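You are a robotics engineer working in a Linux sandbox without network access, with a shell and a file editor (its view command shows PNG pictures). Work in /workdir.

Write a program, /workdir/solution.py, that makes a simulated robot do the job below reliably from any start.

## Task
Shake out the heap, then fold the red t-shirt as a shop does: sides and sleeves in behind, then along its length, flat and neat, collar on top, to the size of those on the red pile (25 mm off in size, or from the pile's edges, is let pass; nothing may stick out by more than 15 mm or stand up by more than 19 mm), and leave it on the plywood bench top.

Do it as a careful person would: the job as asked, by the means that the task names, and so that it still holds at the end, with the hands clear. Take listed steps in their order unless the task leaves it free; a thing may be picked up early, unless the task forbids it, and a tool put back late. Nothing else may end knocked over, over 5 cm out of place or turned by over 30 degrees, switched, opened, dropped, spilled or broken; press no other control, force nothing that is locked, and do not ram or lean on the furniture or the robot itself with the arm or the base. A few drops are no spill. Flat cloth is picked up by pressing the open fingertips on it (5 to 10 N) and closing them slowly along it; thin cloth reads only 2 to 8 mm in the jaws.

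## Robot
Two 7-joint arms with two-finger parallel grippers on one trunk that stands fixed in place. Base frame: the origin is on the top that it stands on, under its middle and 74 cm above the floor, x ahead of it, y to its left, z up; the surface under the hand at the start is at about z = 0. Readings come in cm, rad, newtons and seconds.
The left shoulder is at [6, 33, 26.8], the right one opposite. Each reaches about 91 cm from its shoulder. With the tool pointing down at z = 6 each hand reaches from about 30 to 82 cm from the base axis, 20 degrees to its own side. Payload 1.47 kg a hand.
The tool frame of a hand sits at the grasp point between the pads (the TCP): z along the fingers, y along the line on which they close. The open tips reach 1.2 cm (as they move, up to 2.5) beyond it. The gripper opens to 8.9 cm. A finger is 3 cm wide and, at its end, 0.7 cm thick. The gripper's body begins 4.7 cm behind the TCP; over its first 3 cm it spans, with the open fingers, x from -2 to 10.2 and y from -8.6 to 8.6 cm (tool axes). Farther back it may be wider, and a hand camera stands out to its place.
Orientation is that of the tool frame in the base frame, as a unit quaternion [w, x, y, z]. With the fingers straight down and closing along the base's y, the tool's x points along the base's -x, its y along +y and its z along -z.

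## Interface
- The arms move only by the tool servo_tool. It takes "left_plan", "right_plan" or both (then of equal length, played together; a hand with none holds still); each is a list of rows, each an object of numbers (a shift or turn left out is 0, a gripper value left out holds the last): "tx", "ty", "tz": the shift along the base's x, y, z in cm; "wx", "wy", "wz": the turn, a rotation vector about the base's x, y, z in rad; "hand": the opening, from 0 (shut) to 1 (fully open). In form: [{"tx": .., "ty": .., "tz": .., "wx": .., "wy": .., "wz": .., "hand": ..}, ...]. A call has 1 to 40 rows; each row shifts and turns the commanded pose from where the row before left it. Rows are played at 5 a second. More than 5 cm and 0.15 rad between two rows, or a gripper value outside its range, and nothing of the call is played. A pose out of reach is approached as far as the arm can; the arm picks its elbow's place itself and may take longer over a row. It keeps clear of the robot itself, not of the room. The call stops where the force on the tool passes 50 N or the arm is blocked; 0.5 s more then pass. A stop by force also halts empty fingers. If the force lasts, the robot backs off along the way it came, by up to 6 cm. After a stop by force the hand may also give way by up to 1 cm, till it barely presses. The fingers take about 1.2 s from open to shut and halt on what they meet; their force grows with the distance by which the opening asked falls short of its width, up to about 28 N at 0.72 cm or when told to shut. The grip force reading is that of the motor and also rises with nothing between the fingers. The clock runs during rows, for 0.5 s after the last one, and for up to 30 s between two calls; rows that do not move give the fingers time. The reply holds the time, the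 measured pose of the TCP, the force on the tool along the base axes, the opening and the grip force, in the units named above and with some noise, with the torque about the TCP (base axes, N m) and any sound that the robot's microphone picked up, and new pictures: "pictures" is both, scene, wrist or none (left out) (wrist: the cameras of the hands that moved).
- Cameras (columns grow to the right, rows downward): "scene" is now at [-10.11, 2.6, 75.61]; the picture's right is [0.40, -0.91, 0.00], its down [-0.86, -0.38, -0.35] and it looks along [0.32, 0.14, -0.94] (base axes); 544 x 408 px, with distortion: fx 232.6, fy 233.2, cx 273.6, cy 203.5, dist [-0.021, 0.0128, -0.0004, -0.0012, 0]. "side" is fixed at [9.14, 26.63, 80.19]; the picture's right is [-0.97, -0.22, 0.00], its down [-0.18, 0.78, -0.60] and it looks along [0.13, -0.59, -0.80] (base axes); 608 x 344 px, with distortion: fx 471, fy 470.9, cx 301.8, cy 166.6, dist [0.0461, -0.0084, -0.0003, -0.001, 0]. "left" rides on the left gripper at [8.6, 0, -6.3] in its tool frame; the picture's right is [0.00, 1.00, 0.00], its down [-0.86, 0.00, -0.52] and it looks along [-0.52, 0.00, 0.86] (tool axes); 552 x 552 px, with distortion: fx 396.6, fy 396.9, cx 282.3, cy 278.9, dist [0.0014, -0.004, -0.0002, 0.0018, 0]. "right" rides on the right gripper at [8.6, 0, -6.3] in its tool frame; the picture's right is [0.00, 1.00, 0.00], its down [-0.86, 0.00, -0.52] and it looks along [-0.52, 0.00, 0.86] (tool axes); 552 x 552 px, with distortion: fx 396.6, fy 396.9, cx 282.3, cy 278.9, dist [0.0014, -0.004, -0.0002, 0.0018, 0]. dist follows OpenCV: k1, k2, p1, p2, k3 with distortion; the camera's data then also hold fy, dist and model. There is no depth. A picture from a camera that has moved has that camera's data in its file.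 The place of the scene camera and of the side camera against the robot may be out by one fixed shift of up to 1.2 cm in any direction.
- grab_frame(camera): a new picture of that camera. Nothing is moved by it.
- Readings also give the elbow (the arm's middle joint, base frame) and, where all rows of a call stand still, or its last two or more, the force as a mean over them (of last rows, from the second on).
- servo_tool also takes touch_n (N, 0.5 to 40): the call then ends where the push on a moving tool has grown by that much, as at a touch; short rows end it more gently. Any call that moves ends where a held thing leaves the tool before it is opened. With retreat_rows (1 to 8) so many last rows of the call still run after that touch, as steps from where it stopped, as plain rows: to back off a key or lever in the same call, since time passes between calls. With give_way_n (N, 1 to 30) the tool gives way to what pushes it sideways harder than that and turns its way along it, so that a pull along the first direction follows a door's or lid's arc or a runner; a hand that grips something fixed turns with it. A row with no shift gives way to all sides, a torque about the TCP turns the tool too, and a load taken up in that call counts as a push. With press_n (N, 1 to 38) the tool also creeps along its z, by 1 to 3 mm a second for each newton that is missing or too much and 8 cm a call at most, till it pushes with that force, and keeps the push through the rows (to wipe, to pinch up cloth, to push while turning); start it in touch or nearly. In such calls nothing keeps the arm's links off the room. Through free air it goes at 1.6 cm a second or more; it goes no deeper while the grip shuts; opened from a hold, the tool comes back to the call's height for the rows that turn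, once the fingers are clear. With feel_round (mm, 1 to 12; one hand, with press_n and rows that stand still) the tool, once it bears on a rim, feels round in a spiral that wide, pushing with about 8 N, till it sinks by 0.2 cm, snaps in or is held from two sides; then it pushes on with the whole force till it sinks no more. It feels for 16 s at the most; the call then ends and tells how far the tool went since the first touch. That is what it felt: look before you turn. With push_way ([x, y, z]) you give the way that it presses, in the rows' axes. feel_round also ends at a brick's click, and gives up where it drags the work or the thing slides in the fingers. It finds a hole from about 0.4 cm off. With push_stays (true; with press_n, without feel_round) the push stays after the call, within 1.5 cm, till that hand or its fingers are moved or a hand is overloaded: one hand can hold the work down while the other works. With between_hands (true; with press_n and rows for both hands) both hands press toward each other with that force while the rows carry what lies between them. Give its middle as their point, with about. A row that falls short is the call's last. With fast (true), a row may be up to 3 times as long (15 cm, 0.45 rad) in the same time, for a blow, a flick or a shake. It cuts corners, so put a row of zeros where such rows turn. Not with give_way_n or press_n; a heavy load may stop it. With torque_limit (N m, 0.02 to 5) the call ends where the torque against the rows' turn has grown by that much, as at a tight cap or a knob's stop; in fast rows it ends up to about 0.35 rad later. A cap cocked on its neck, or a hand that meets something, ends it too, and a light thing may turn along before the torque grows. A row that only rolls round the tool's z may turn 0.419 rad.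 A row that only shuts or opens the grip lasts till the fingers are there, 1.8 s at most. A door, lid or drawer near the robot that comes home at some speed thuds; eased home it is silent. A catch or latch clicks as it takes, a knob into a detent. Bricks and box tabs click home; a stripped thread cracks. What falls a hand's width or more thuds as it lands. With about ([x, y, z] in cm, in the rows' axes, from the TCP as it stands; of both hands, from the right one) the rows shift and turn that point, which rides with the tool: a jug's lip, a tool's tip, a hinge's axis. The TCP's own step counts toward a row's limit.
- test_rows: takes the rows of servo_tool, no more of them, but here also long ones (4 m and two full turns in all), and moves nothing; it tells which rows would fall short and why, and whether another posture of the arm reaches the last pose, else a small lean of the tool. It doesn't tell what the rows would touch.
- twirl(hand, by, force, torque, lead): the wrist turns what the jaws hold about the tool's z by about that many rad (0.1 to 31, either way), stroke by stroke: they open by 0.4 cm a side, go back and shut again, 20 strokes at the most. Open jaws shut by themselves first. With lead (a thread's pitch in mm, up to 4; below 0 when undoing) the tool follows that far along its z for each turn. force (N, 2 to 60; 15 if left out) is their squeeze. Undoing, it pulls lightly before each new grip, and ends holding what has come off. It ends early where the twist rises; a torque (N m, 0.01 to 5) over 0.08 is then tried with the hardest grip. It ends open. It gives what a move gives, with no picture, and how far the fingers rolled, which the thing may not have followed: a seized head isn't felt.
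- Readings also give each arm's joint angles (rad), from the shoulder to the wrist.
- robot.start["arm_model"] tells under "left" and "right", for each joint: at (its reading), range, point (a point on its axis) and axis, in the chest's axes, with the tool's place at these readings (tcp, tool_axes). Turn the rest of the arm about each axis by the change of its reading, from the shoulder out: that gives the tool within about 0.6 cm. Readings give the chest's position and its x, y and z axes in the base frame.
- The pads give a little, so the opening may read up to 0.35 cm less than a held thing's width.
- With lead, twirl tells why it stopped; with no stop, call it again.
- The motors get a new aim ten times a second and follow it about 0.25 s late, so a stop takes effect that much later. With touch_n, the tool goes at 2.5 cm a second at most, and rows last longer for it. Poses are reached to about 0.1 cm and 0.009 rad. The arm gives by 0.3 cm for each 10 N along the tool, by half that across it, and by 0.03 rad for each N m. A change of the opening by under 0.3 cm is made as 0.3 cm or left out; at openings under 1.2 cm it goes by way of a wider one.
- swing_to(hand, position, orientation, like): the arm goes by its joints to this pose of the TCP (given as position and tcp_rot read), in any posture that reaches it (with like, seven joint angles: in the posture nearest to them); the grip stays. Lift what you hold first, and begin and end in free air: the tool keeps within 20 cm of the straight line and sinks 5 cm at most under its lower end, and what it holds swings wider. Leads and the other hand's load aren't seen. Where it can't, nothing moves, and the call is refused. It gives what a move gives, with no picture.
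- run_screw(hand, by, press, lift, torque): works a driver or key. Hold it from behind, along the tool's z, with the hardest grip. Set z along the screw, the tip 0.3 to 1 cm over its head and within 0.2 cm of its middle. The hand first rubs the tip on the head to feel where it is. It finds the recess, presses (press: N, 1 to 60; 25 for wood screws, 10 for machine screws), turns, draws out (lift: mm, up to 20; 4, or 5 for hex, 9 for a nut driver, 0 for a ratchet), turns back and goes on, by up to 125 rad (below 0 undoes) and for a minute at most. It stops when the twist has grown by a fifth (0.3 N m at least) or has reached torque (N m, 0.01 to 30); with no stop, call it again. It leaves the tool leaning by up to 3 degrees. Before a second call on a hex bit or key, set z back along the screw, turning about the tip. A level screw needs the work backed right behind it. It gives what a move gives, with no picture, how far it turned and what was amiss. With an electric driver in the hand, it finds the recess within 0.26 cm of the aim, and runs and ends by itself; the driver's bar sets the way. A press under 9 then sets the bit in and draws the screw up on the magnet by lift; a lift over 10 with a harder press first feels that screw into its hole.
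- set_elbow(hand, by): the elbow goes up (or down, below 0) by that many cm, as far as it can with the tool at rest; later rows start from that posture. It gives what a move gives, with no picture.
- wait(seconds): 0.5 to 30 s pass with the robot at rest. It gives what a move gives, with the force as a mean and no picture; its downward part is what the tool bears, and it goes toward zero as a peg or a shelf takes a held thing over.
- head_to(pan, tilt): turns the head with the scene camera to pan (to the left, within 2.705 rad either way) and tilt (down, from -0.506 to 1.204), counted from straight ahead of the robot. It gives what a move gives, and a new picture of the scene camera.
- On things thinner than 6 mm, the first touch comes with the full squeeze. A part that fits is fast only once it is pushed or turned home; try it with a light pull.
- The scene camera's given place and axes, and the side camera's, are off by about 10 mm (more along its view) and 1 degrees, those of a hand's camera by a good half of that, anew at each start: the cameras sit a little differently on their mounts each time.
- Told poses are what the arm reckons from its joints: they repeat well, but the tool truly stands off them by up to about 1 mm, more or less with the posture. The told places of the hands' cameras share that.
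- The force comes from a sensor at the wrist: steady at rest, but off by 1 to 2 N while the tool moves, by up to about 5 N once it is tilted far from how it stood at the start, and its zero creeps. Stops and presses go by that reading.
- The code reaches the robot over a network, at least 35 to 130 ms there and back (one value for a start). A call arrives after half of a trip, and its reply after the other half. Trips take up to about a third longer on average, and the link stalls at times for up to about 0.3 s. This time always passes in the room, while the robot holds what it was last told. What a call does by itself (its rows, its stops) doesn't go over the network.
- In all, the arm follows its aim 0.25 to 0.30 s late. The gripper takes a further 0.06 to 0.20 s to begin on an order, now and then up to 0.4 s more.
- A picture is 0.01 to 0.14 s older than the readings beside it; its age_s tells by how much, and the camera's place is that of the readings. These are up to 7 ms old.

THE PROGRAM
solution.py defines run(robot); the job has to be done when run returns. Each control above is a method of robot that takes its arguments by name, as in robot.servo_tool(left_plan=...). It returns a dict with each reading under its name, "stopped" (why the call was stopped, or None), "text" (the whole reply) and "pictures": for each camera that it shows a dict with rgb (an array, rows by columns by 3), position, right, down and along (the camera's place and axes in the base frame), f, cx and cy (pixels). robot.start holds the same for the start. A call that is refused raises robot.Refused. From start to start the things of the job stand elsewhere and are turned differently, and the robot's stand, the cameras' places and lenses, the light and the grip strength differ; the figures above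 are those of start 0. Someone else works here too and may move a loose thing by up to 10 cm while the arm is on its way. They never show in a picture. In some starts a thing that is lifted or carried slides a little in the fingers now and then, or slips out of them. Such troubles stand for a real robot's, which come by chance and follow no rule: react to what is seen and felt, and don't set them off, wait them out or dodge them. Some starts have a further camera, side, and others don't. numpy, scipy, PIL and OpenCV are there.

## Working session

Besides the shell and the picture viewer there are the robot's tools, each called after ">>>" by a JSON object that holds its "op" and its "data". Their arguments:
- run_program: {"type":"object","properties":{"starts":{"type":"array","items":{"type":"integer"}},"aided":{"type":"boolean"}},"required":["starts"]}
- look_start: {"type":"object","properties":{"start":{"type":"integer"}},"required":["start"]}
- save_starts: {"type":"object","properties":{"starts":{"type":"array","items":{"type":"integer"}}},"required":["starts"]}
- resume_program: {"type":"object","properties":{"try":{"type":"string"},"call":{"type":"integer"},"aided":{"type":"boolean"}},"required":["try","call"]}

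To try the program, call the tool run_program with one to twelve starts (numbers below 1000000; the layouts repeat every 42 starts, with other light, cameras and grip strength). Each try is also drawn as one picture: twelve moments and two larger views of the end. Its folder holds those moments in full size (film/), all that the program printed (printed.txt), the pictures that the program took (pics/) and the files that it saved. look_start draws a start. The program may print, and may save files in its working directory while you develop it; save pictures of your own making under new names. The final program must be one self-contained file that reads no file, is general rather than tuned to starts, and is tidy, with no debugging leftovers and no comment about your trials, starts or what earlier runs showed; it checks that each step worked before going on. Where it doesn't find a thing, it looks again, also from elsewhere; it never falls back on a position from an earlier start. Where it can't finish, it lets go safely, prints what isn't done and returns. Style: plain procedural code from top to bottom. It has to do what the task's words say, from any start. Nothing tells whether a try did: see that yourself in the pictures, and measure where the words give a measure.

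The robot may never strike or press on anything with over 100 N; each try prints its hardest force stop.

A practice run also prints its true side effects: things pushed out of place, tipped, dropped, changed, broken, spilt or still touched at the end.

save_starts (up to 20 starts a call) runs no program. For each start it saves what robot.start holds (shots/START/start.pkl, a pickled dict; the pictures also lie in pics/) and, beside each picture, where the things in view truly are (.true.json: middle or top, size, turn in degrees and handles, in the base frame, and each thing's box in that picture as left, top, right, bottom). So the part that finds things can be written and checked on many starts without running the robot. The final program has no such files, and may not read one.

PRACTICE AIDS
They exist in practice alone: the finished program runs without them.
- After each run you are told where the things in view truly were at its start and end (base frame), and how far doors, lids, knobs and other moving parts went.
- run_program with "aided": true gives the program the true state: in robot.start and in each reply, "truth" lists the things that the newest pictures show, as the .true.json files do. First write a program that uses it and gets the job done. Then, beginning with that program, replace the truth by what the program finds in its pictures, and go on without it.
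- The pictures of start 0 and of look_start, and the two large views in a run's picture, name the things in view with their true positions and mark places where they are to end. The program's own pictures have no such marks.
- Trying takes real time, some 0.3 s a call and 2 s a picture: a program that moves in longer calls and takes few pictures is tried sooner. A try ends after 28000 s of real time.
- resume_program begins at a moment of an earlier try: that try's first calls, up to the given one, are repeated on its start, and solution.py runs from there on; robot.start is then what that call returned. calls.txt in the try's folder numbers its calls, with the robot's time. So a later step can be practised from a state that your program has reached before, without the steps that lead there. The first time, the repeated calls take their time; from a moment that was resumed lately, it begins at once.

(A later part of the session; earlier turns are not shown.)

```bash
cd /workdir; show(){ awk -v a="#$2 " -v b="#$3 " 'index($0,a)==1{p=1} index($0,b)==1{p=0} p' runs/028_start$1/log.txt | cut -c1-260; echo ------; }; show 16 13 21; show 12 100 107; tail -32 runs/028_start37/log.txt | cut -c1-260; grep -E "bench|work|pile|basket " runs/028_start37/log.txt | cut -c1-260
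```

```text
#13 [   61 cpu 1.4] 26.9 5rows carry_basket<move_basket<prepare   
      yawed [0, 81] fingers [[0.2, -0.0], [-0.0, 0.0]] jaws [90, -84]
    l [39.91, 33.99, 62.1] F [-0.2, 0.0, 0.2] w 0.0/18.2 q [0.0, -0.2, -0.1, 1.1, -0.0, 2.0, -0.0] el [6, 33, 57] off 0 tilt 13
    r [29.43, -67.95, 24.99] F [0.1, -0.3, 0.1] w 5.0/0.1 q [-0.1, -0.3, -0.8, 2.2, -0.2, 1.2, -0.9] el [2, -36, 56] off 6 tilt 0
#14 [   63 cpu 1.4] 28.2 3rows carry_basket<move_basket<prepare   
    r [29.31, -67.93, 13.0] F [0.0, -0.2, -0.1] w 5.0/0.0 q [-0.1, -0.0, -0.9, 2.4, -0.0, 0.8, -1.1] el [8, -37, 56] off 1 tilt 0
#15 [   66 cpu 1.4] 31.4 13rows carry_basket<move_basket<prepare   
    r [29.41, -68.0, 7.04] F [0.2, -0.2, 0.1] w 5.0/0.1 q [-0.1, 0.2, -0.9, 2.4, 0.2, 0.6, -1.3] el [14, -38, 55] off 4 tilt 0
#16 [   69 cpu 1.4] 33.2 1rows carry_basket<move_basket<prepare   
    r [29.4, -67.98, 7.03] F [0.07, 0.1, 0.11] w 0.4/23.3 q [-0.1, 0.2, -0.9, 2.4, 0.2, 0.6, -1.3] el [14, -38, 55] off 4 tilt 0
#17 [   72 cpu 1.5] 35.0 20rows carry_basket<move_basket<prepare stopped in row 6 (right hand): the held thing left the tool; the commanded pose is now the measured one  SOUND ['heard: thud']
    r [41.03, -55.35, 24.0] F [0.2, -0.1, -0.2] w 0.0/20.6 q [0.2, -0.3, -0.7, 2.2, -0.2, 1.1, -0.5] el [3, -37, 56] off 5 tilt 1
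MISHAP a move stopped in row 6 (right hand): the held thing left the tool
#18 [   75 cpu 1.5] 37.0 4rows move_basket<prepare   
    l [39.94, 34.01, 62.08] F [-0.22, -0.03, -0.04] w 3.48/0.0 q [0.0, -0.2, -0.1, 1.1, -0.0, 2.0, -0.0] el [6, 33, 57] off 0 tilt 13
    r [41.03, -55.37, 24.02] F [0.16, -0.15, -0.11] w 3.48/0.0 q [0.2, -0.3, -0.7, 2.2, -0.2, 1.1, -0.5] el [3, -37, 56] off 5 tilt 1
#19 [   79 cpu 1.5] 38.5 4rows look_closely<find_basket<move_basket   
    l [43.01, 31.02, 34.0] F [0.4, -0.5, 0.1] w 3.48/0.0 q [0.1, -0.4, 0.0, 2.1, -0.0, 1.4, 0.1] el [1, 33, 56] off 0 tilt 0
    r [33.41, -58.55, 47.11] F [0.3, 0.1, -0.4] w 0.0/21.1 q [0.0, -0.5, -0.6, 1.7, -0.1, 1.6, -0.3] el [-3, -36, 55] off 10 tilt 13
    T [[46.1, -24.2, 0.9], [35.8, -27.7, 0.1], [45.2, -14.8, 0.8], [44.1, -31.9, 0.1]] neck [26.0, -22.1, 0.4] open 0.12 top 13.1 box  
    B [37.6, -57.2, 4.3] 5.0 tilt 0
#20 [   81 cpu 1.6] 39.9 4rows look_closely<find_basket<move_basket   
    r [24.7, -66.91, 47.21] F [0.3, 0.1, -0.2] w 0.0/20.1 q [0.1, -0.5, -0.9, 1.6, -0.2, 1.7, -0.6] el [-4, -38, 54] off 11 tilt 13
    T [[46.1, -24.2, 0.9], [35.8, -27.7, 0.1], [45.2, -14.8, 0.8], [44.1, -31.9, 0.1]] neck [26.0, -22.1, 0.4] open 0.12 top 13.1 box  
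  basket at 0.85 [ 38.8 -57.4   0. ] 6.0 [37.6, -57.2, 4.3]
  basket choices [38.3, 38.0, 81.8, 81.5, 31.7, 31.3, 6.7, 0.4] heights [ 0.  13.6 17.  17.  17.  17.  17.  17.  17.  17.  17.  17.  17.  13.6  9.4  8.8  8.8  8.8  7.3]
------
#100 [ 4375 cpu 22.0] 387.6 set_elbow carry_basket<move_basket<tidy_up   
    r [15.76, -72.59, 29.47] F [0.6, 0.0, 0.4] w 5.04/0.1 q [-0.6, -0.3, -0.6, 2.1, -0.2, 1.3, -1.2] el [1, -33, 56] off 5 tilt 0
#101 [ 4376 cpu 22.1] 388.8 3rows carry_basket<move_basket<tidy_up   
    r [15.8, -72.72, 17.57] F [0.5, 0.1, 0.6] w 5.04/0.0 q [-0.6, -0.2, -0.7, 2.3, -0.1, 0.9, -1.2] el [3, -35, 56] off 3 tilt 0
#102 [ 4378 cpu 22.1] 392.0 13rows carry_basket<move_basket<tidy_up   
    r [15.83, -72.69, 11.41] F [0.4, -0.1, 0.9] w 5.04/0.0 q [-0.6, -0.0, -0.7, 2.4, -0.0, 0.7, -1.3] el [6, -38, 56] off 1 tilt 0
#103 [ 4380 cpu 22.1] 393.9 1rows carry_basket<move_basket<tidy_up   
    r [15.75, -72.66, 11.38] F [0.19, 0.38, 0.73] w 0.39/26.2 q [-0.6, -0.0, -0.7, 2.4, -0.0, 0.7, -1.3] el [6, -37, 56] off 1 tilt 0
#104 [ 4391 cpu 22.2] 398.9 30rows carry_basket<move_basket<tidy_up stopped in row 21 (right hand): the held thing left the tool; the commanded pose is now the measured one WARN {'r short': 45.3, 'r shirt/4': 6.5} 
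    r [54.19, 6.32, 16.65] F [0.6, 0.2, 0.9] w 0.0/21.5 q [0.6, 0.6, 0.1, 1.4, -0.1, 1.2, 0.7] el [22, -21, 48] off 1 tilt 1
MISHAP a move stopped in row 21 (right hand): the held thing left the tool
#105 [ 4393 cpu 22.2] 401.3 5rows move_basket<tidy_up   
    r [54.16, 6.35, 22.66] F [0.5, -0.1, 0.5] w 3.48/0.0 q [0.6, 0.5, 0.1, 1.3, -0.1, 1.3, 0.7] el [22, -21, 49] off 1 tilt 0
#106 [ 4397 cpu 22.3] 403.1 5rows look_closely<find_basket<move_basket   
    l [56.31, 12.05, 46.76] F [0.1, -0.1, -0.8] w 0.0/21.0 q [0.3, 0.2, 0.1, 1.2, 0.0, 1.6, -0.1] el [15, 30, 55] off 0 tilt 12
    r [42.98, -31.1, 33.99] F [0.1, -0.2, 0.6] w 3.48/0.0 q [0.3, -0.4, -0.2, 2.1, -0.1, 1.4, 0.1] el [1, -35, 56] off 2 tilt 0
    T [[35.8, 34.6, 0.2], [40.0, 22.3, 0.2], [46.8, 16.8, 0.1], [31.4, 26.2, 5.3]] neck [41.8, 18.4, 9.6] open 0.12 top 17.4 box  
------
    r [26.74, -62.21, 48.73] F [-0.2, 0.1, 0.0] w 0.0/20.2 q [-0.3, -0.3, -0.5, 1.5, -0.2, 1.9, 0.1] el [1, -34, 56] off 5 tilt 0
    T [[46.1, -14.2, 0.9], [35.8, -17.7, 0.1], [45.2, -4.8, 0.8], [44.1, -21.9, 0.1]] neck [26.0, -12.1, 0.4] open 0.12 top 13.1 box  
  pile {'middle': [38.3, 45.1, 0.0], 'axis': [1.0, -0.2, 0.0], 'length': 35.1, 'width': 28.1, 'top': 4.2} 
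  basket {'middle': [28.7, -50.61, 0.0], 'axis': [0.98, -0.21, 0.0], 'length': 30.08, 'width': 23.13, 'top': 8.4} 
  [([35.8, 44.2, 1.7], 72.0), ([28.8, -50.5, 4.3], -12.0)]
  work {'free': [-65.5, 23.2], 'size': [36.8, 28.5], 'middle': -15.2, 'lay_end': 57.5, 'last': [3.2, 22.2]}
#11 [   58 cpu 1.1] 25.4 2rows look_closely<find_basket<move_basket   
    r [37.69, -49.89, 48.69] F [-0.4, -0.2, -0.3] w 0.0/20.5 q [-0.1, -0.3, -0.3, 1.5, -0.1, 1.9, 0.3] el [3, -34, 56] off 2 tilt 0
    T [[46.1, -14.2, 0.9], [35.8, -17.7, 0.1], [45.2, -4.8, 0.8], [44.1, -21.9, 0.1]] neck [26.0, -12.1, 0.4] open 0.12 top 13.1 box  
#12 [   62 cpu 1.1] 27.7 4rows look_closely<find_basket<move_basket   
    r [30.66, -59.05, 48.73] F [-0.6, -0.1, 0.0] w 0.0/20.7 q [-0.2, -0.3, -0.4, 1.6, -0.1, 1.9, 0.0] el [1, -34, 56] off 4 tilt 0
    T [[46.1, -14.2, 0.9], [35.8, -17.7, 0.1], [45.2, -4.8, 0.8], [44.1, -21.9, 0.1]] neck [26.0, -12.1, 0.4] open 0.12 top 13.1 box  
  basket at 0.91 [ 29.  -50.7   0. ] -12.0 [28.8, -50.5, 4.3]
  basket choices [28.7, 28.3, 65.7, 65.3, 56.4, 56.0, 11.8, 11.4] heights [ 0.   6.  10.  13.9 17.  17.  17.  17.  17.  17.  17.  17.  17.  17.  17.  17.  13.9 10.   9.2  9.2  9.2  7.7]
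#13 [   65 cpu 1.3] 29.3 4rows carry_basket<move_basket<prepare   
      yawed [0, 28] fingers [[0.2, -0.0], [0.0, 0.0]] jaws [90, 78]
    l [40.0, 34.02, 61.96] F [0.4, -0.3, -0.9] w 0.0/22.7 q [0.1, -0.2, -0.1, 1.1, -0.0, 2.0, -0.0] el [5, 34, 57] off 1 tilt 13
    r [26.69, -61.3, 24.61] F [-0.3, -0.1, -0.2] w 5.02/0.0 q [-0.2, -0.5, -0.6, 2.4, -0.3, 1.2, -0.4] el [-6, -34, 54] off 10 tilt 0
#14 [   67 cpu 1.3] 30.7 4rows carry_basket<move_basket<prepare   
    r [26.57, -61.45, 12.59] F [-0.5, 0.2, -0.1] w 5.02/0.1 q [-0.2, -0.3, -0.8, 2.6, -0.3, 0.8, -0.5] el [-1, -36, 56] off 7 tilt 0
#15 [   71 cpu 1.3] 33.7 12rows carry_basket<move_basket<prepare   
    r [26.69, -61.33, 6.61] F [-0.2, 0.2, -0.2] w 5.02/0.1 q [-0.1, -0.1, -0.9, 2.7, -0.2, 0.6, -0.6] el [5, -37, 56] off 3 tilt 0
#16 [   73 cpu 1.4] 35.3 1rows carry_basket<move_basket<prepare   
    r [26.7, -61.32, 6.61] F [-0.28, 0.16, -0.02] w 0.42/25.6 q [-0.1, -0.1, -0.9, 2.7, -0.2, 0.6, -0.6] el [5, -37, 56] off 3 tilt 0
#17 [   85 cpu 1.5] 40.5 21rows carry_basket<move_basket<prepare  WARN {'r short': 14.7} 
    r [37.25, 30.55, 15.69] F [-0.1, 0.0, -2.8] w 0.42/26.0 q [1.1, 1.2, 0.3, 0.4, -0.3, 1.6, 1.4] el [19, -7, 33] off 2 tilt 0
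#18 [   90 cpu 1.5] 43.4 10rows carry_basket<move_basket<prepare stopped in row 10 (right hand): the force on the tool changed by as much as was asked; the commanded pose now lies on the row's line, as far along as the tool got  
    r [37.23, 30.63, 11.3] F [-0.4, 0.0, -2.1] w 0.42/26.4 q [1.1, 1.1, 0.2, 0.8, -0.1, 1.3, 1.4] el [19, -8, 37] off 1 tilt 0
  set down at [39.6 41.3  4.7]
#19 [   94 cpu 1.5] 46.0 6rows carry_basket<move_basket<prepare  WARN {'r short': 14.6} 
    r [37.16, 30.71, 16.63] F [-0.4, -0.1, -0.2] w 5.05/0.1 q [1.1, 1.2, 0.1, 0.3, -0.1, 1.6, 1.4] el [19, -7, 33] off 2 tilt 0
MISHAP the right arm has no room
  bench 61.0 [-67.5  71.5] True heap [ 35.5 -14.6   0. ] 1676 pile [37.7 45.9  0. ] 4202 basket [ 25.8 -53.4   0. ]
  pile {'middle': [38.3, 45.1, 0.0], 'axis': [1.0, -0.2, 0.0], 'length': 35.1, 'width': 28.1, 'top': 4.2} 
  basket {'middle': [28.7, -50.61, 0.0], 'axis': [0.98, -0.21, 0.0], 'length': 30.08, 'width': 23.13, 'top': 8.4} 
  work {'free': [-65.5, 23.2], 'size': [36.8, 28.5], 'middle': -15.2, 'lay_end': 57.5, 'last': [3.2, 22.2]}
#11 [   58 cpu 1.1] 25.4 2rows look_closely<find_basket<move_basket   
#12 [   62 cpu 1.1] 27.7 4rows look_closely<find_basket<move_basket   
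  basket at 0.91 [ 29.  -50.7   0. ] -12.0 [28.8, -50.5, 4.3]
  basket choices [28.7, 28.3, 65.7, 65.3, 56.4, 56.0, 11.8, 11.4] heights [ 0.   6.  10.  13.9 17.  17.  17.  17.  17.  17.  17.  17.  17.  17.  17.  17.  13.9 10.   9.2  9.2  9.2  7.7]
```

```bash
cd /workdir; ls runs/028_start9; grep -il "hardest" -r runs/028_start9 --include=*.txt --include=*.json | head; cat dev/gaps.py | head -30; python3 dev/gaps.py 2>&1 | cut -c1-200 | head -50
```

```text
calls.pkl
calls.txt
film
film.png
log.txt
pics
printed.txt
solution.py
import json,glob,numpy as np
for i in range(42):
    th={}
    for f in glob.glob(f'shots/{i}/pics/*.true.json'):
        for t in json.load(open(f))['things']: th.setdefault(t['name'],t)
    def ext(t):
        a=np.radians(t['yaw']); return abs(np.sin(a))*t['size'][0]/2+abs(np.cos(a))*t['size'][1]/2
    if 'washing basket' in th and 'folded red t-shirt' in th:
        b,p=th['washing basket'],th['folded red t-shirt']
        print(i,round(abs(b['centre'][1]-p['centre'][1])-ext(b)-ext(p)),end='; ')
1 69; 2 55; 3 67; 4 50; 6 47; 7 50; 8 54; 9 63; 10 56; 11 54; 13 54; 14 55; 15 46; 16 62; 17 49; 18 65; 19 57; 21 53; 22 52; 23 50; 24 58; 26 53; 28 57; 29 60; 30 60; 32 62; 33 50; 35 60; 36 65; 38 54
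```

```bash
cd /workdir; grep -h -E "^#.*WARN" runs/028_start*/log.txt runs/017_start*/log.txt | sed -E 's/^#[0-9]+ \[.*\] [0-9.]+ [0-9a-z_]+ //; s/stopped.*WARN/WARN/; s/<fold_shirt//' | grep -E "walls|clash|pole|pile|basket/|beyond|further" | awk '{k=$1; $1=""; a[k]=a[k] $0} END{for(k in a) print k, a[k]}' | sed 's/WARN//g' | cut -c1-420; grep -h -E "pile \{|basket \{|bench|work" runs/028_start12/log.txt | cut -c1-200; grep -E "basket choices|set down|basket at" runs/028_start{7,9,12,20,30,16,19}/log.txt | cut -c1-130
```

```text
look_at<take_trailing<take_lowest   {'l clash': 2.3, 'r clash': 2.3}
look_down<find_shirt<shake_out   {'r walls': 1.5}
carry<spread   {'l clash': 14.5, 'r clash': 14.5}  {'r pole/5': 2.3}  {'l pole/5': 1.4}  {'l pole/5': 2.5, 'l pole/4': 3.5, 'l pole/3': 1.2}
draw_taut<shake_out   {'l walls': 0.7}
pinch<pick_up<shake_out   {'r walls': 0.9}  {'r walls': 1.9}  {'r pole/3': 6.5}
  bench 73.5 [-91.   47.5] False heap [18.1 -5.7  0. ] 1406 pile [ 16.8 -61.9   0. ] 4476 basket [27.8 31.5  0. ]
  pile {'middle': [17.9, -61.4, 0.0], 'axis': [1.0, -0.2, 0.0], 'length': 35.4, 'width': 28.0, 'top': 5.0} 
  basket {'middle': [29.79, 31.0, 0.0], 'axis': [1.0, 0.02, 0.0], 'length': 30.65, 'width': 22.93, 'top': 8.4} 
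  work {'free': [-40.7, 45.5], 'size': [37.1, 28.4], 'middle': 0.0, 'lay_end': 63.0, 'last': [-39.7, -20.5]}
runs/028_start7/log.txt:  basket at 0.92 [41.6 15.1  0. ] 11.0 [41.5, 15.5, 4.3]
runs/028_start7/log.txt:  basket choices [64.6, 64.3, 108.4, 108.3, 10.1, 9.7, 6.9, 0.6] heights [ 0.   2.5  2.5  2.5  2.5  2.5  2
runs/028_start7/log.txt:  set down at [ 21.2 -67.6   4.6]
runs/028_start7/log.txt:  basket at 0.54 [ 20.5 -67.1   4.6] 11.0 [21.0, -67.1, 9.0]
runs/028_start7/log.txt:  basket at 0.54 [ 20.5 -67.1   4.6] 11.0 [21.0, -67.1, 9.0]
runs/028_start7/log.txt:  basket choices [64.0, 63.8, 107.5, 107.3, 12.4, 12.0, 6.9, 0.6] heights [ 4.6 10.  10.  10.  10.  10.  1
runs/028_start7/log.txt:  set down at [41.6 15.  -0. ]
runs/028_start7/log.txt:  basket at 0.93 [42.2 15.1  0. ] 11.0 [41.9, 15.6, 4.3]
runs/028_start9/log.txt:  basket at 0.74 [47.9 25.8  0. ] -1.0 [47.8, 26.0, 4.3]
runs/028_start9/log.txt:  basket choices [64.2, 63.8, 102.1, 101.8, 30.9, 30.5, 6.6, 0.6] heights [0.  2.5 2.5 2.5 2.5 2.5 2.5 2.5
runs/028_start9/log.txt:  set down at [ 18.3 -64.4   4.6]
runs/028_start9/log.txt:  basket at 0.72 [ 18.9 -63.3   4.6] -1.0 [18.3, -63.4, 9.0]
runs/028_start9/log.txt:  basket at 0.73 [ 18.3 -63.8   4.6] -1.0 [18.3, -63.4, 9.0]
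runs/028_start9/log.txt:  basket choices [62.9, 62.5, 100.8, 100.5, 33.1, 32.7, 6.7, 0.8] heights [ 4.6  8.8  8.8  8.8  8.8  8.8  
runs/028_start9/log.txt:  set down at [47.9 25.8  0.5]
runs/028_start9/log.txt:  basket at 0.69 [47.6 27.   0. ] -1.0 [47.7, 27.0, 5.0]
runs/028_start12/log.txt:  basket at 0.81 [29.8 31.   0. ] 1.0 [29.6, 30.3, 4.3]
runs/028_start12/log.txt:  basket choices [57.5, 57.1, 98.2, 97.9, 40.2, 39.8, 7.0, 4.1] heights [ 0.   2.5  2.5  2.5  2.5  2.5  2
runs/028_start12/log.txt:  set down at [ 18.  -61.4   7.5]
runs/028_start12/log.txt:  basket at 0.67 [ 15.6 -61.5   6.2] 1.0 [14.6, -61.0, 9.0]
runs/028_start12/log.txt:  basket at 0.63 [ 15.6 -61.8   4.9] 1.0 [14.6, -61.0, 9.0]
runs/028_start12/log.txt:  basket choices [56.6, 56.3, 97.7, 97.4, 42.7, 42.4, 7.6, 7.3] heights [ 4.9 10.  10.  10.  10.  10.  10
runs/028_start12/log.txt:  basket at 0.84 [53.7  2.4  0. ] 1.0 [52.9, 1.9, 4.3]
runs/028_start12/log.txt:  basket choices [7.4, 3.8, 4.1, 1.8, 42.2, 42.0, 7.1, 6.7] heights [ 0.  10.  10.  10.  10.  10.  10.  1
runs/028_start12/log.txt:  set down at [30.1 30.8  2.4]
runs/028_start12/log.txt:  basket at 0.6 [30.1 32.   1.1] 1.0 [29.6, 31.3, 7.0]
runs/028_start20/log.txt:  basket at 0.84 [33.6 26.4  0. ] 20.0 [34.7, 27.1, 4.3]
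runs/028_start20/log.txt:  basket choices [52.6, 52.3, 99.2, 99.0, 20.6, 20.3, 6.8, 0.6] heights [0.  2.5 2.5 2.5 2.5 2.5 2.5 2.5 
runs/028_start20/log.txt:  set down at [ 14.4 -62.6   4.6]
runs/028_start20/log.txt:  basket at 0.81 [ 14.2 -62.    4.6] 20.0 [15.7, -62.1, 9.0]
runs/028_start20/log.txt:  basket at 0.76 [ 14.5 -61.    4.6] 20.0 [15.7, -62.1, 9.0]
runs/028_start20/log.txt:  basket choices [49.2, 49.0, 95.8, 95.7, 23.0, 22.7, 6.7, 1.4] heights [ 4.6  8.4  8.4  8.4  8.4  8.4  8
runs/028_start20/log.txt:  set down at [33.6 26.4  0.7]
runs/028_start20/log.txt:  basket at 0.82 [32.8 26.1  0. ] 20.0 [15.7, -62.1, 9.0]
runs/028_start30/log.txt:  basket at 0.94 [47.6 26.   0. ] 8.0 [47.4, 25.9, 4.3]
runs/028_start30/log.txt:  basket choices [64.0, 63.7, 107.9, 107.7, 28.7, 28.3, 6.9, 0.6] heights [0.  2.5 2.5 2.5 2.5 2.5 2.5 2.
runs/028_start30/log.txt:  set down at [ 24.5 -66.6   4.8]
runs/028_start30/log.txt:  basket at 0.91 [ 23.8 -65.8   3.5] 8.0 [24.3, -66.4, 8.9]
runs/028_start30/log.txt:  basket at 0.92 [ 23.8 -65.8   3.5] 8.0 [24.3, -66.4, 8.9]
runs/028_start30/log.txt:  basket choices [62.5, 62.2, 106.4, 106.2, 30.8, 30.4, 6.9, 1.0] heights [ 3.5  7.2  7.2  7.2  7.2  7.2 
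runs/028_start30/log.txt:  set down at [47.7 25.9 -0.5]
runs/028_start30/log.txt:  basket at 0.93 [48.2 26.6  0. ] 8.0 [48.0, 26.4, 4.8]
runs/028_start16/log.txt:  basket at 0.96 [ 28.2 -57.1   0. ] 6.0 [27.7, -56.4, 4.3]
runs/028_start16/log.txt:  basket choices [38.5, 38.1, 81.8, 81.5, 31.7, 31.3, 6.4, 0.4] heights [ 0.   5.5  9.6 13.7 17.  17.  17
runs/028_start16/log.txt:  basket at 0.85 [ 38.8 -57.4   0. ] 6.0 [37.6, -57.2, 4.3]
runs/028_start16/log.txt:  basket choices [38.3, 38.0, 81.8, 81.5, 31.7, 31.3, 6.7, 0.4] heights [ 0.  13.6 17.  17.  17.  17.  17
runs/028_start16/log.txt:  set down at [37.5 33.8  5.6]
runs/028_start16/log.txt:  basket at 0.91 [35.6 34.5  4.3] 6.0 [36.1, 34.1, 9.0]
runs/028_start16/log.txt:  basket at 0.91 [35.6 34.5  4.3] 6.0 [36.1, 34.1, 9.0]
runs/028_start16/log.txt:  basket choices [36.7, 36.4, 80.5, 80.3, 32.0, 31.6, 7.0, 0.4] heights [ 4.3  8.8  8.8 10.  10.  10.  10
runs/028_start16/log.txt:  set down at [ 38.8 -57.4   0.1]
runs/028_start16/log.txt:  basket at 0.9 [ 40.4 -57.5   0. ] 6.0 [39.4, -56.9, 4.8]
runs/028_start19/log.txt:  basket at 0.86 [ 30.7 -28.7   0. ] 20.0 [30.4, -28.5, 4.3]
runs/028_start19/log.txt:  basket choices [7.3, 2.1, 26.4, 26.1, 86.2, 85.8, 50.4, 49.9] heights [ 0.   9.6 13.7 17.  17.  17.  17
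runs/028_start19/log.txt:  set down at [32.3 62.8  4.7]
runs/028_start19/log.txt:  basket at 0.91 [32.5 62.2  3.4] 20.0 [32.2, 62.4, 9.0]
runs/028_start19/log.txt:  basket at 0.9 [32.5 62.2  3.4] 20.0 [32.2, 62.4, 9.0]
runs/028_start19/log.txt:  basket choices [7.1, 1.5, 24.6, 24.3, 85.3, 84.9, 49.6, 49.2] heights [ 3.4  8.   8.   8.  10.  10.  10
runs/028_start19/log.txt:  set down at [ 30.6 -28.8  -0.8]
runs/028_start19/log.txt:  basket at 0.8 [ 30.6 -29.5   0. ] 20.0 [32.2, 62.4, 9.0]
```

```bash
cd /workdir; cat dev/cuts.py; cat dev/ed.py; cat dev/patch_full.py; cat dev/mm.sh; cat dev/res.sh; sed -n 1,80p dev/mock.py
```

```text
"""python3 dev/cuts.py RUN 'starts' -> top views of every look with the fitted outline"""
exec(open('/workdir/dev/tops.py').read().split("if __name__")[0])
ims=[]; step=float(os.environ.get('STEP',0.28))
for s in sys.argv[2].split():
    run_=sys.argv[1]
    if ':' in s: run_,s=s.split(':')
    calls=open_run(f'{run_}_start{s}')
    ns=[r['n'] for r in calls if 'look_down' in r['tag'] and ('left' in r['pictures'] or 'right' in r['pictures'])][int(os.environ.get('SKIP',1)):][:int(os.environ.get('MOST',9))]
    for n in ns:
        r=calls[n]; at_call(calls,n); ROOM.update(r['ROOM']); ROOM['boxes']={k:v for k,v in ROOM['boxes'].items()}
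        if r['T']: DEV['truth']['red t-shirt']=r['T']
        ps=[p for c,p in r['pictures'].items() if c in HANDS]
        sh=shirt_in(ps)
        if not sh: continue
        print('==',s,n)
        c=sh['places'].mean().imag; im=top(r,step=step,yr=(c+45,c-45))
        cut=read_cut(sh)
        def px(z): return int((c+45-z.imag)/step),int((76-z.real)/step)
        if cut:
            o,t=cut['origin'],cut['turn']
            hold=shoulder_grips(sh,cut)
            if hold:
                for h,(z,j) in hold[1].items():
                    cv2.line(im,px(z-2.2*j),px(z+2.2*j),(255,255,255) if h==hold[0] else (0,0,0),3); cv2.putText(im,h[0].upper(),px(z+3),0,0.5,(255,255,0),1)
            for z in o+t*OUTLINE[::2]: cv2.circle(im,px(z),1,(0,255,0),-1)
            
        ims.append(label(im,f'{s} #{n} '+(str(cut.get('note','')) if cut else '')))
sheet(ims,int(os.environ.get('COLS',6)))
import re
def sub(path, old, new):
    s=open(path).read()
    assert s.count(old)==1, (path, old, s.count(old))
    open(path,'w').write(s.replace(old,new))
def fn(path, name, new):
    s=open(path).read()
    m=re.search(r'^def '+name+r'\(.*?(?=^\n\n(?:def |# ---)|\Z)', s, re.S|re.M)
    assert m, name
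    open(path,'w').write(s[:m.start()]+new.strip('\n')+'\n'+s[m.end():])
C='/workdir/dev/p/5_cloth.py'; S='/workdir/dev/p/3_survey.py'; R='/workdir/dev/p/4_shirt.py'; A='/workdir/dev/p/1_arms.py'; X='/workdir/dev/x_full.py'; E='/workdir/dev/p/2_eyes.py'; H='/workdir/dev/p/0_head.py'; P='/workdir/dev/patch_full.py'
exec(open('/workdir/dev/patch_survey.py').read())
_S={'last':'heap','n':0,'w':int(os.environ.get('W',1)),'looks':0}
def find_basket(robot,near):
    look_closely(robot,near,near[2]); return near,_b['axis']
_full=np.r_[CUT, CUT[-2:0:-1].conj()]
def _frames():
    f=sys._getframe(1); d={}
    while f: d.setdefault(f.f_code.co_name,f.f_locals); f=f.f_back
    return d
def _shape():
    F=_frames(); m,f=ROOM['middle'],ROOM['lay_end']
    if 'take_lowest' in F:
        c=F['take_lowest']; t=c['travel']; d=t/abs(t); n=c['start']+4*d
        return [n,n+25*d+12j*d,n+25*d-12j*d]
    if 'take_trailing' in F:
        c=F['spread']; s,y=c['side'],c['y']
        return [27+1j*(y+9*s),27+1j*(y-37*s),55+1j*(y-20*s),55+1j*(y+9*s)]
    if 'shake' in F:
        w=_S['w']; _S['w']=-w if F['shake_out']['cut'] is None else w
        if F['shake_out']['cut'] is not None: w=-np.sign(F['shake_out']['cut']['turn'].imag)
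        t=np.exp(1j*w*np.radians(139)); y=F['shake']['y']
        P=(_full-(25-6.4j*w))*t+f+1j*y
        return np.clip(P.real,12,f)+1j*P.imag
    for k in('spread','turn_over'):
        if k in F:
            w=SIDE[ROOM['collar']]
            P=f-14.2+1j*m+(_full-34.3)*1j*w
            return np.clip(P.real,22.5,f)+1j*P.imag
    if 'lay_strip' in F:
        w=SIDE[ROOM['collar']]; f=F['lay_strip']['far'].real
        P=f-14.2+1j*m+(_full-34.3)*1j*w
        return np.clip(P.real,f-28.5,f)+1j*P.imag
    if 'fold_length' in F:
        c=F['fold_length']; _S['pack']=c['fold']-(c['travel']-18.5)*c['along']+1j*np.array([-18.5-14j,-18.5+14j,18.5+14j,18.5-14j]); return _S['pack']
    if 'pat_flat' in F: return _S['pack']
    h=flat(np.array(ROBOT.th['red t-shirt']['centre'])); return h+12*np.exp(1j*np.arange(0,6.2,.7))
def merged(pictures,quality,points):
    P=(np.array(_shape())-flat(points[0,0]))*4
    m=np.zeros(points.shape[:2],np.uint8); cv2.fillPoly(m,[np.round(np.c_[P.imag,P.real]).astype(np.int32)],1)
    return m.astype(float)
def seam_depth(*a): return 8.0
def neck_rib(*a):
    _S['looks']+=1
    return 4.0*(_S['looks']>1)
def creases(*a): return 5.0
def relief(pictures,f):
    _S['pat']=_S.get('pat',0)+1
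    own=flat(grid(np.arange(-16.5,16.6,.5),np.arange(-12.4,12.5,.5),0)).ravel()
    return f['middle']+f['along']*own, 1+(own.real<4)*(2+0.08*abs(own.imag))*(_S['pat']<2)
_faults=faults
def faults(f,*a): return _faults(dict(f,collar=1.0,beyond=0,width=a[1]),*a)
def true_front_up(): return None
def log_grip(h): pass
_st=M.servo_tool
def _servo(s,**k):
    if k.get('touch_n')==2.5:
        F=_frames(); L=75 if 'shake_out' in F else 62
        n=max(1,int(L-np.linalg.norm(tips('left')-tips('right'))))
        for h in HANDS: k[h+'_plan']=k[h+'_plan'][:n]
    if k.get('touch_n')==7.0:
        for h in HANDS:
            if h+'_plan' in k: k[h+'_plan']=k[h+'_plan'][:5]
    r=_st(s,**k)
    r['pictures']={h:{'rgb':None,'position':tips(h)} for h in HANDS if h+'_plan' in k} if k.get('pictures') in('wrist','both') else {}
    r.pop('truth',None)
    return r
M.servo_tool=_servo
for h in HANDS: ROBOT.r[h+'_grasp_force']=0
_lc=look_closely
def look_closely(*a,**k):
    r=_lc(*a,**k)
    for h in HANDS: ROBOT.r[h+'_grasp_force']=NOW[h+'_grasp_force']=0
    return r
_lr=look_round
def look_round(*a):
    r=_lr(*a)
    for h in HANDS: ROBOT.r[h+'_grasp_force']=NOW[h+'_grasp_force']=0
    return r
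if os.environ.get('ROWS'):
    _put=M.put
    def _pp(s,h,p,R,q=None):
        e,pts=_put(s,h,p,R,q)
        _S[h]=_S.get(h,0)+1
        if DEV['n'] in eval(os.environ['ROWS']) and _S[h]%2==0 and h[0] in os.environ.get('H','lr'):
            log('   row',h[0],np.round(p),'fing',np.round(R[:,2],1),'cam',np.round(R[:,0],1),'q',np.round(s.r[h+'_joint angles'],1),'model',np.round(posture(h,np.array(p),R)[2],1),round(float(posture(h,np.array(p),R)[1])),round(e,1))
        return e,pts
    M.put=_pp
#!/bin/bash
cd /workdir; for s in "$@"; do echo "== $s"; timeout 200 python3 dev/mock.py $s /workdir/dev/patch_full.py 2>&1 | tail -3; grep -E '!!|WARN|MISHAP' /tmp/mock/log.txt | sed "s/'//g" | cut -c1-170| head -${N:-14}; grep '^#' /tmp/mock/log.txt | tail -1; done
#!/bin/bash
# dev/res.sh RUN_startS CALL_FOR_ROOM 'python body' : builds a resume program
cd /workdir; python3 - "$@" <<'PY'
import sys,pickle,base64,re,textwrap
run,n,body=sys.argv[1],int(sys.argv[2]),sys.argv[3]
with open(f'/workdir/runs/{run}/calls.pkl','rb') as f:
    while True:
        r=pickle.load(f)
        if r['n']>=n and r['ROOM']: break
s=open('/workdir/dev/x_full.py').read()
s=s+f'''def run(robot):
    import base64
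    robot = Logged(robot)
    NOW.update(robot.start)
    ROOM.update(_pickle.loads(base64.b64decode({base64.b64encode(pickle.dumps(r['ROOM']))!r})))
    DEV['pics'] = 'none'
'''+textwrap.indent(body,'    ')+'\n'
open('/tmp/x_res.py','w').write(s)
PY
dev/mk.sh /tmp/x_res.py; python3 -m py_compile solution.py
"""joint-level mock: python3 dev/mock.py START [patch.py]  (catches exceptions, reports near hits)"""
import pickle, os, copy, sys, json, glob
src=open(os.environ.get('SOL','/workdir/solution.py')).read(); os.makedirs('/tmp/mock',exist_ok=True); os.chdir('/tmp/mock')
if os.path.exists('log.txt'): os.remove('log.txt')
exec(src)
PULL=float(os.environ.get('PULL',0.0))
def _rodr(axis, a):
    x, y, z = axis
    K = np.array([[0, -z, y], [z, 0, -x], [-y, x, 0]])
    return np.eye(3) + np.sin(a) * K + (1 - np.cos(a)) * K @ K
def _fk(m, q):
    R, t = np.eye(3), np.array([0, 0, 26.8]); pts, axes = [], []
    for k in range(7):
        p, a = np.array(m['point'][k]), np.array(m['axis'][k]); a = a / np.linalg.norm(a)
        pts.append(R @ p + t); axes.append(R @ a)
        Q = _rodr(a, q[k] - m['at'][k]); t = t + R @ (p - Q @ p); R = R @ Q
    return R @ np.array(m['tcp']) + t, R @ np.array(m['tool_axes']).T, np.array(pts), np.array(axes)
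def _ik(m,q,p,R,n=4,pull=0):
    lim=np.array(m['range'])
    for it in range(n):
        pp,RR,pts,axes=_fk(m,q)
        e=np.r_[p-pp,30*Rotation.from_matrix(R@RR.T).as_rotvec()]
        J=np.r_[np.cross(axes,pp-pts).T,30*axes.T]
        dq=J.T@np.linalg.solve(J@J.T+1*np.eye(6),e)
        if pull and it==0:
            nv=np.linalg.svd(J)[2][-1]; dq=dq-pull*nv*(nv@((q-lim.mean(1))/(lim[:,1]-lim[:,0])**2*37))
        q=np.clip(q+dq*min(1,0.3/(np.abs(dq).max()+1e-9)),lim[:,0]+.02,lim[:,1]-.02)
    pp,RR,pts,axes=_fk(m,q)
    return q,np.linalg.norm(np.r_[p-pp,30*Rotation.from_matrix(R@RR.T).as_rotvec()]),pts
class M:
    class Refused(Exception): pass
    def __init__(s,i):
        s.start=pickle.load(open(f'/workdir/shots/{i}/start.pkl','rb'))
        th={}
        for f in glob.glob(f'/workdir/shots/{i}/pics/*.true.json'):
            for t in json.load(open(f))['things']: th[t['name']]=t
        b=th['plywood bench top']['top']; s.bench=b
        if not any(k.startswith('folded') for k in th):
            th['folded']={'name':'folded','centre':[20,b[1]-40,3.7] if b[0]>25 else [36,b[1]+34,3.7],'yaw':90,'size':[28.6,37.2,2]}
        s.start['truth']=list(th.values()); s.th=th
        s.r=copy.deepcopy(s.start); s.m=s.start['arm_model']; s.B=b[0]<25
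    def out(s): return s.r
    def put(s,h,p,R,q=None):
        x,y,z,w=Rotation.from_matrix(R).as_quat()
        s.r[h+'_position']=np.round(p,2).tolist(); s.r[h+'_tcp_rot']=[w,x,y,z]
        q,e,pts=_ik(s.m[h],np.array(s.r[h+'_joint angles'] if q is None else q),np.array(p),R,4,PULL)
        s.r[h+'_joint angles']=q.tolist(); s.r[h+'_elbow']=pts[3].tolist()
        return e,pts
    def get(s,h):
        w,x,y,z=s.r[h+'_tcp_rot']; return np.array(s.r[h+'_position']),Rotation.from_quat([x,y,z,w]).as_matrix()
    def swing_to(s,hand,position,orientation,like=None):
        w,x,y,z=orientation; s.put(hand,position,Rotation.from_quat([x,y,z,w]).as_matrix(),like); s.r['clock']+=3.5; return s.out()
    def set_elbow(s,hand,by):
        p,R=s.get(hand); m=s.m[hand]; q=np.array(s.r[hand+'_joint angles']); z0=_fk(m,q)[2][3][2]
        for it in range(100):
            pp,RR,pts,axes=_fk(m,q); nv=np.linalg.svd(np.r_[np.cross(axes,pp-pts).T,30*axes.T])[2][-1]
            c=[_ik(m,q+d*nv,p,R) for d in (-.05,.05)]; b=max(c,key=lambda c:c[2][3][2])
            if b[2][3][2]<pts[3][2]+0.02 or pts[3][2]>z0+by: break
            q=b[0]
        s.put(hand,p,R,q); s.r['clock']+=1.5; return s.out()
    def head_to(s,**k): s.r['clock']+=1.3; return s.out()
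    def wait(s,**k): return s.out()
    def grab_frame(s,camera): return s.out()
    def servo_tool(s,left_plan=None,right_plan=None,fast=False,**k):
        plans={h:pl for h,pl in (('left',left_plan),('right',right_plan)) if pl}
        n=len(left_plan or right_plan); assert 1<=n<=40
        assert not (fast and 'press_n' in k)
        bad={}
        def warn(key,v,i):
            if v>0 and v>bad.get(key,(0,0))[0]: bad[key]=(round(float(v),1),i)
        for i in range(n):
            balls={}
            for h in HANDS:
                p,R=s.get(h)
                if h in plans:
                    row=plans[h][i]
                    d=np.array([row.get(a,0) for a in('tx','ty','tz')]);w=np.array([row.get(a,0) for a in('wx','wy','wz')])
                    assert np.linalg.norm(d)<=(15 if fast else 5) and np.linalg.norm(w)<=(.45 if fast else .15),(d,w)
                    s.put(h,p+d/2,Rotation.from_rotvec(w/2).as_matrix()@R)
                    p,R=p+d,Rotation.from_rotvec(w).as_matrix()@R
```

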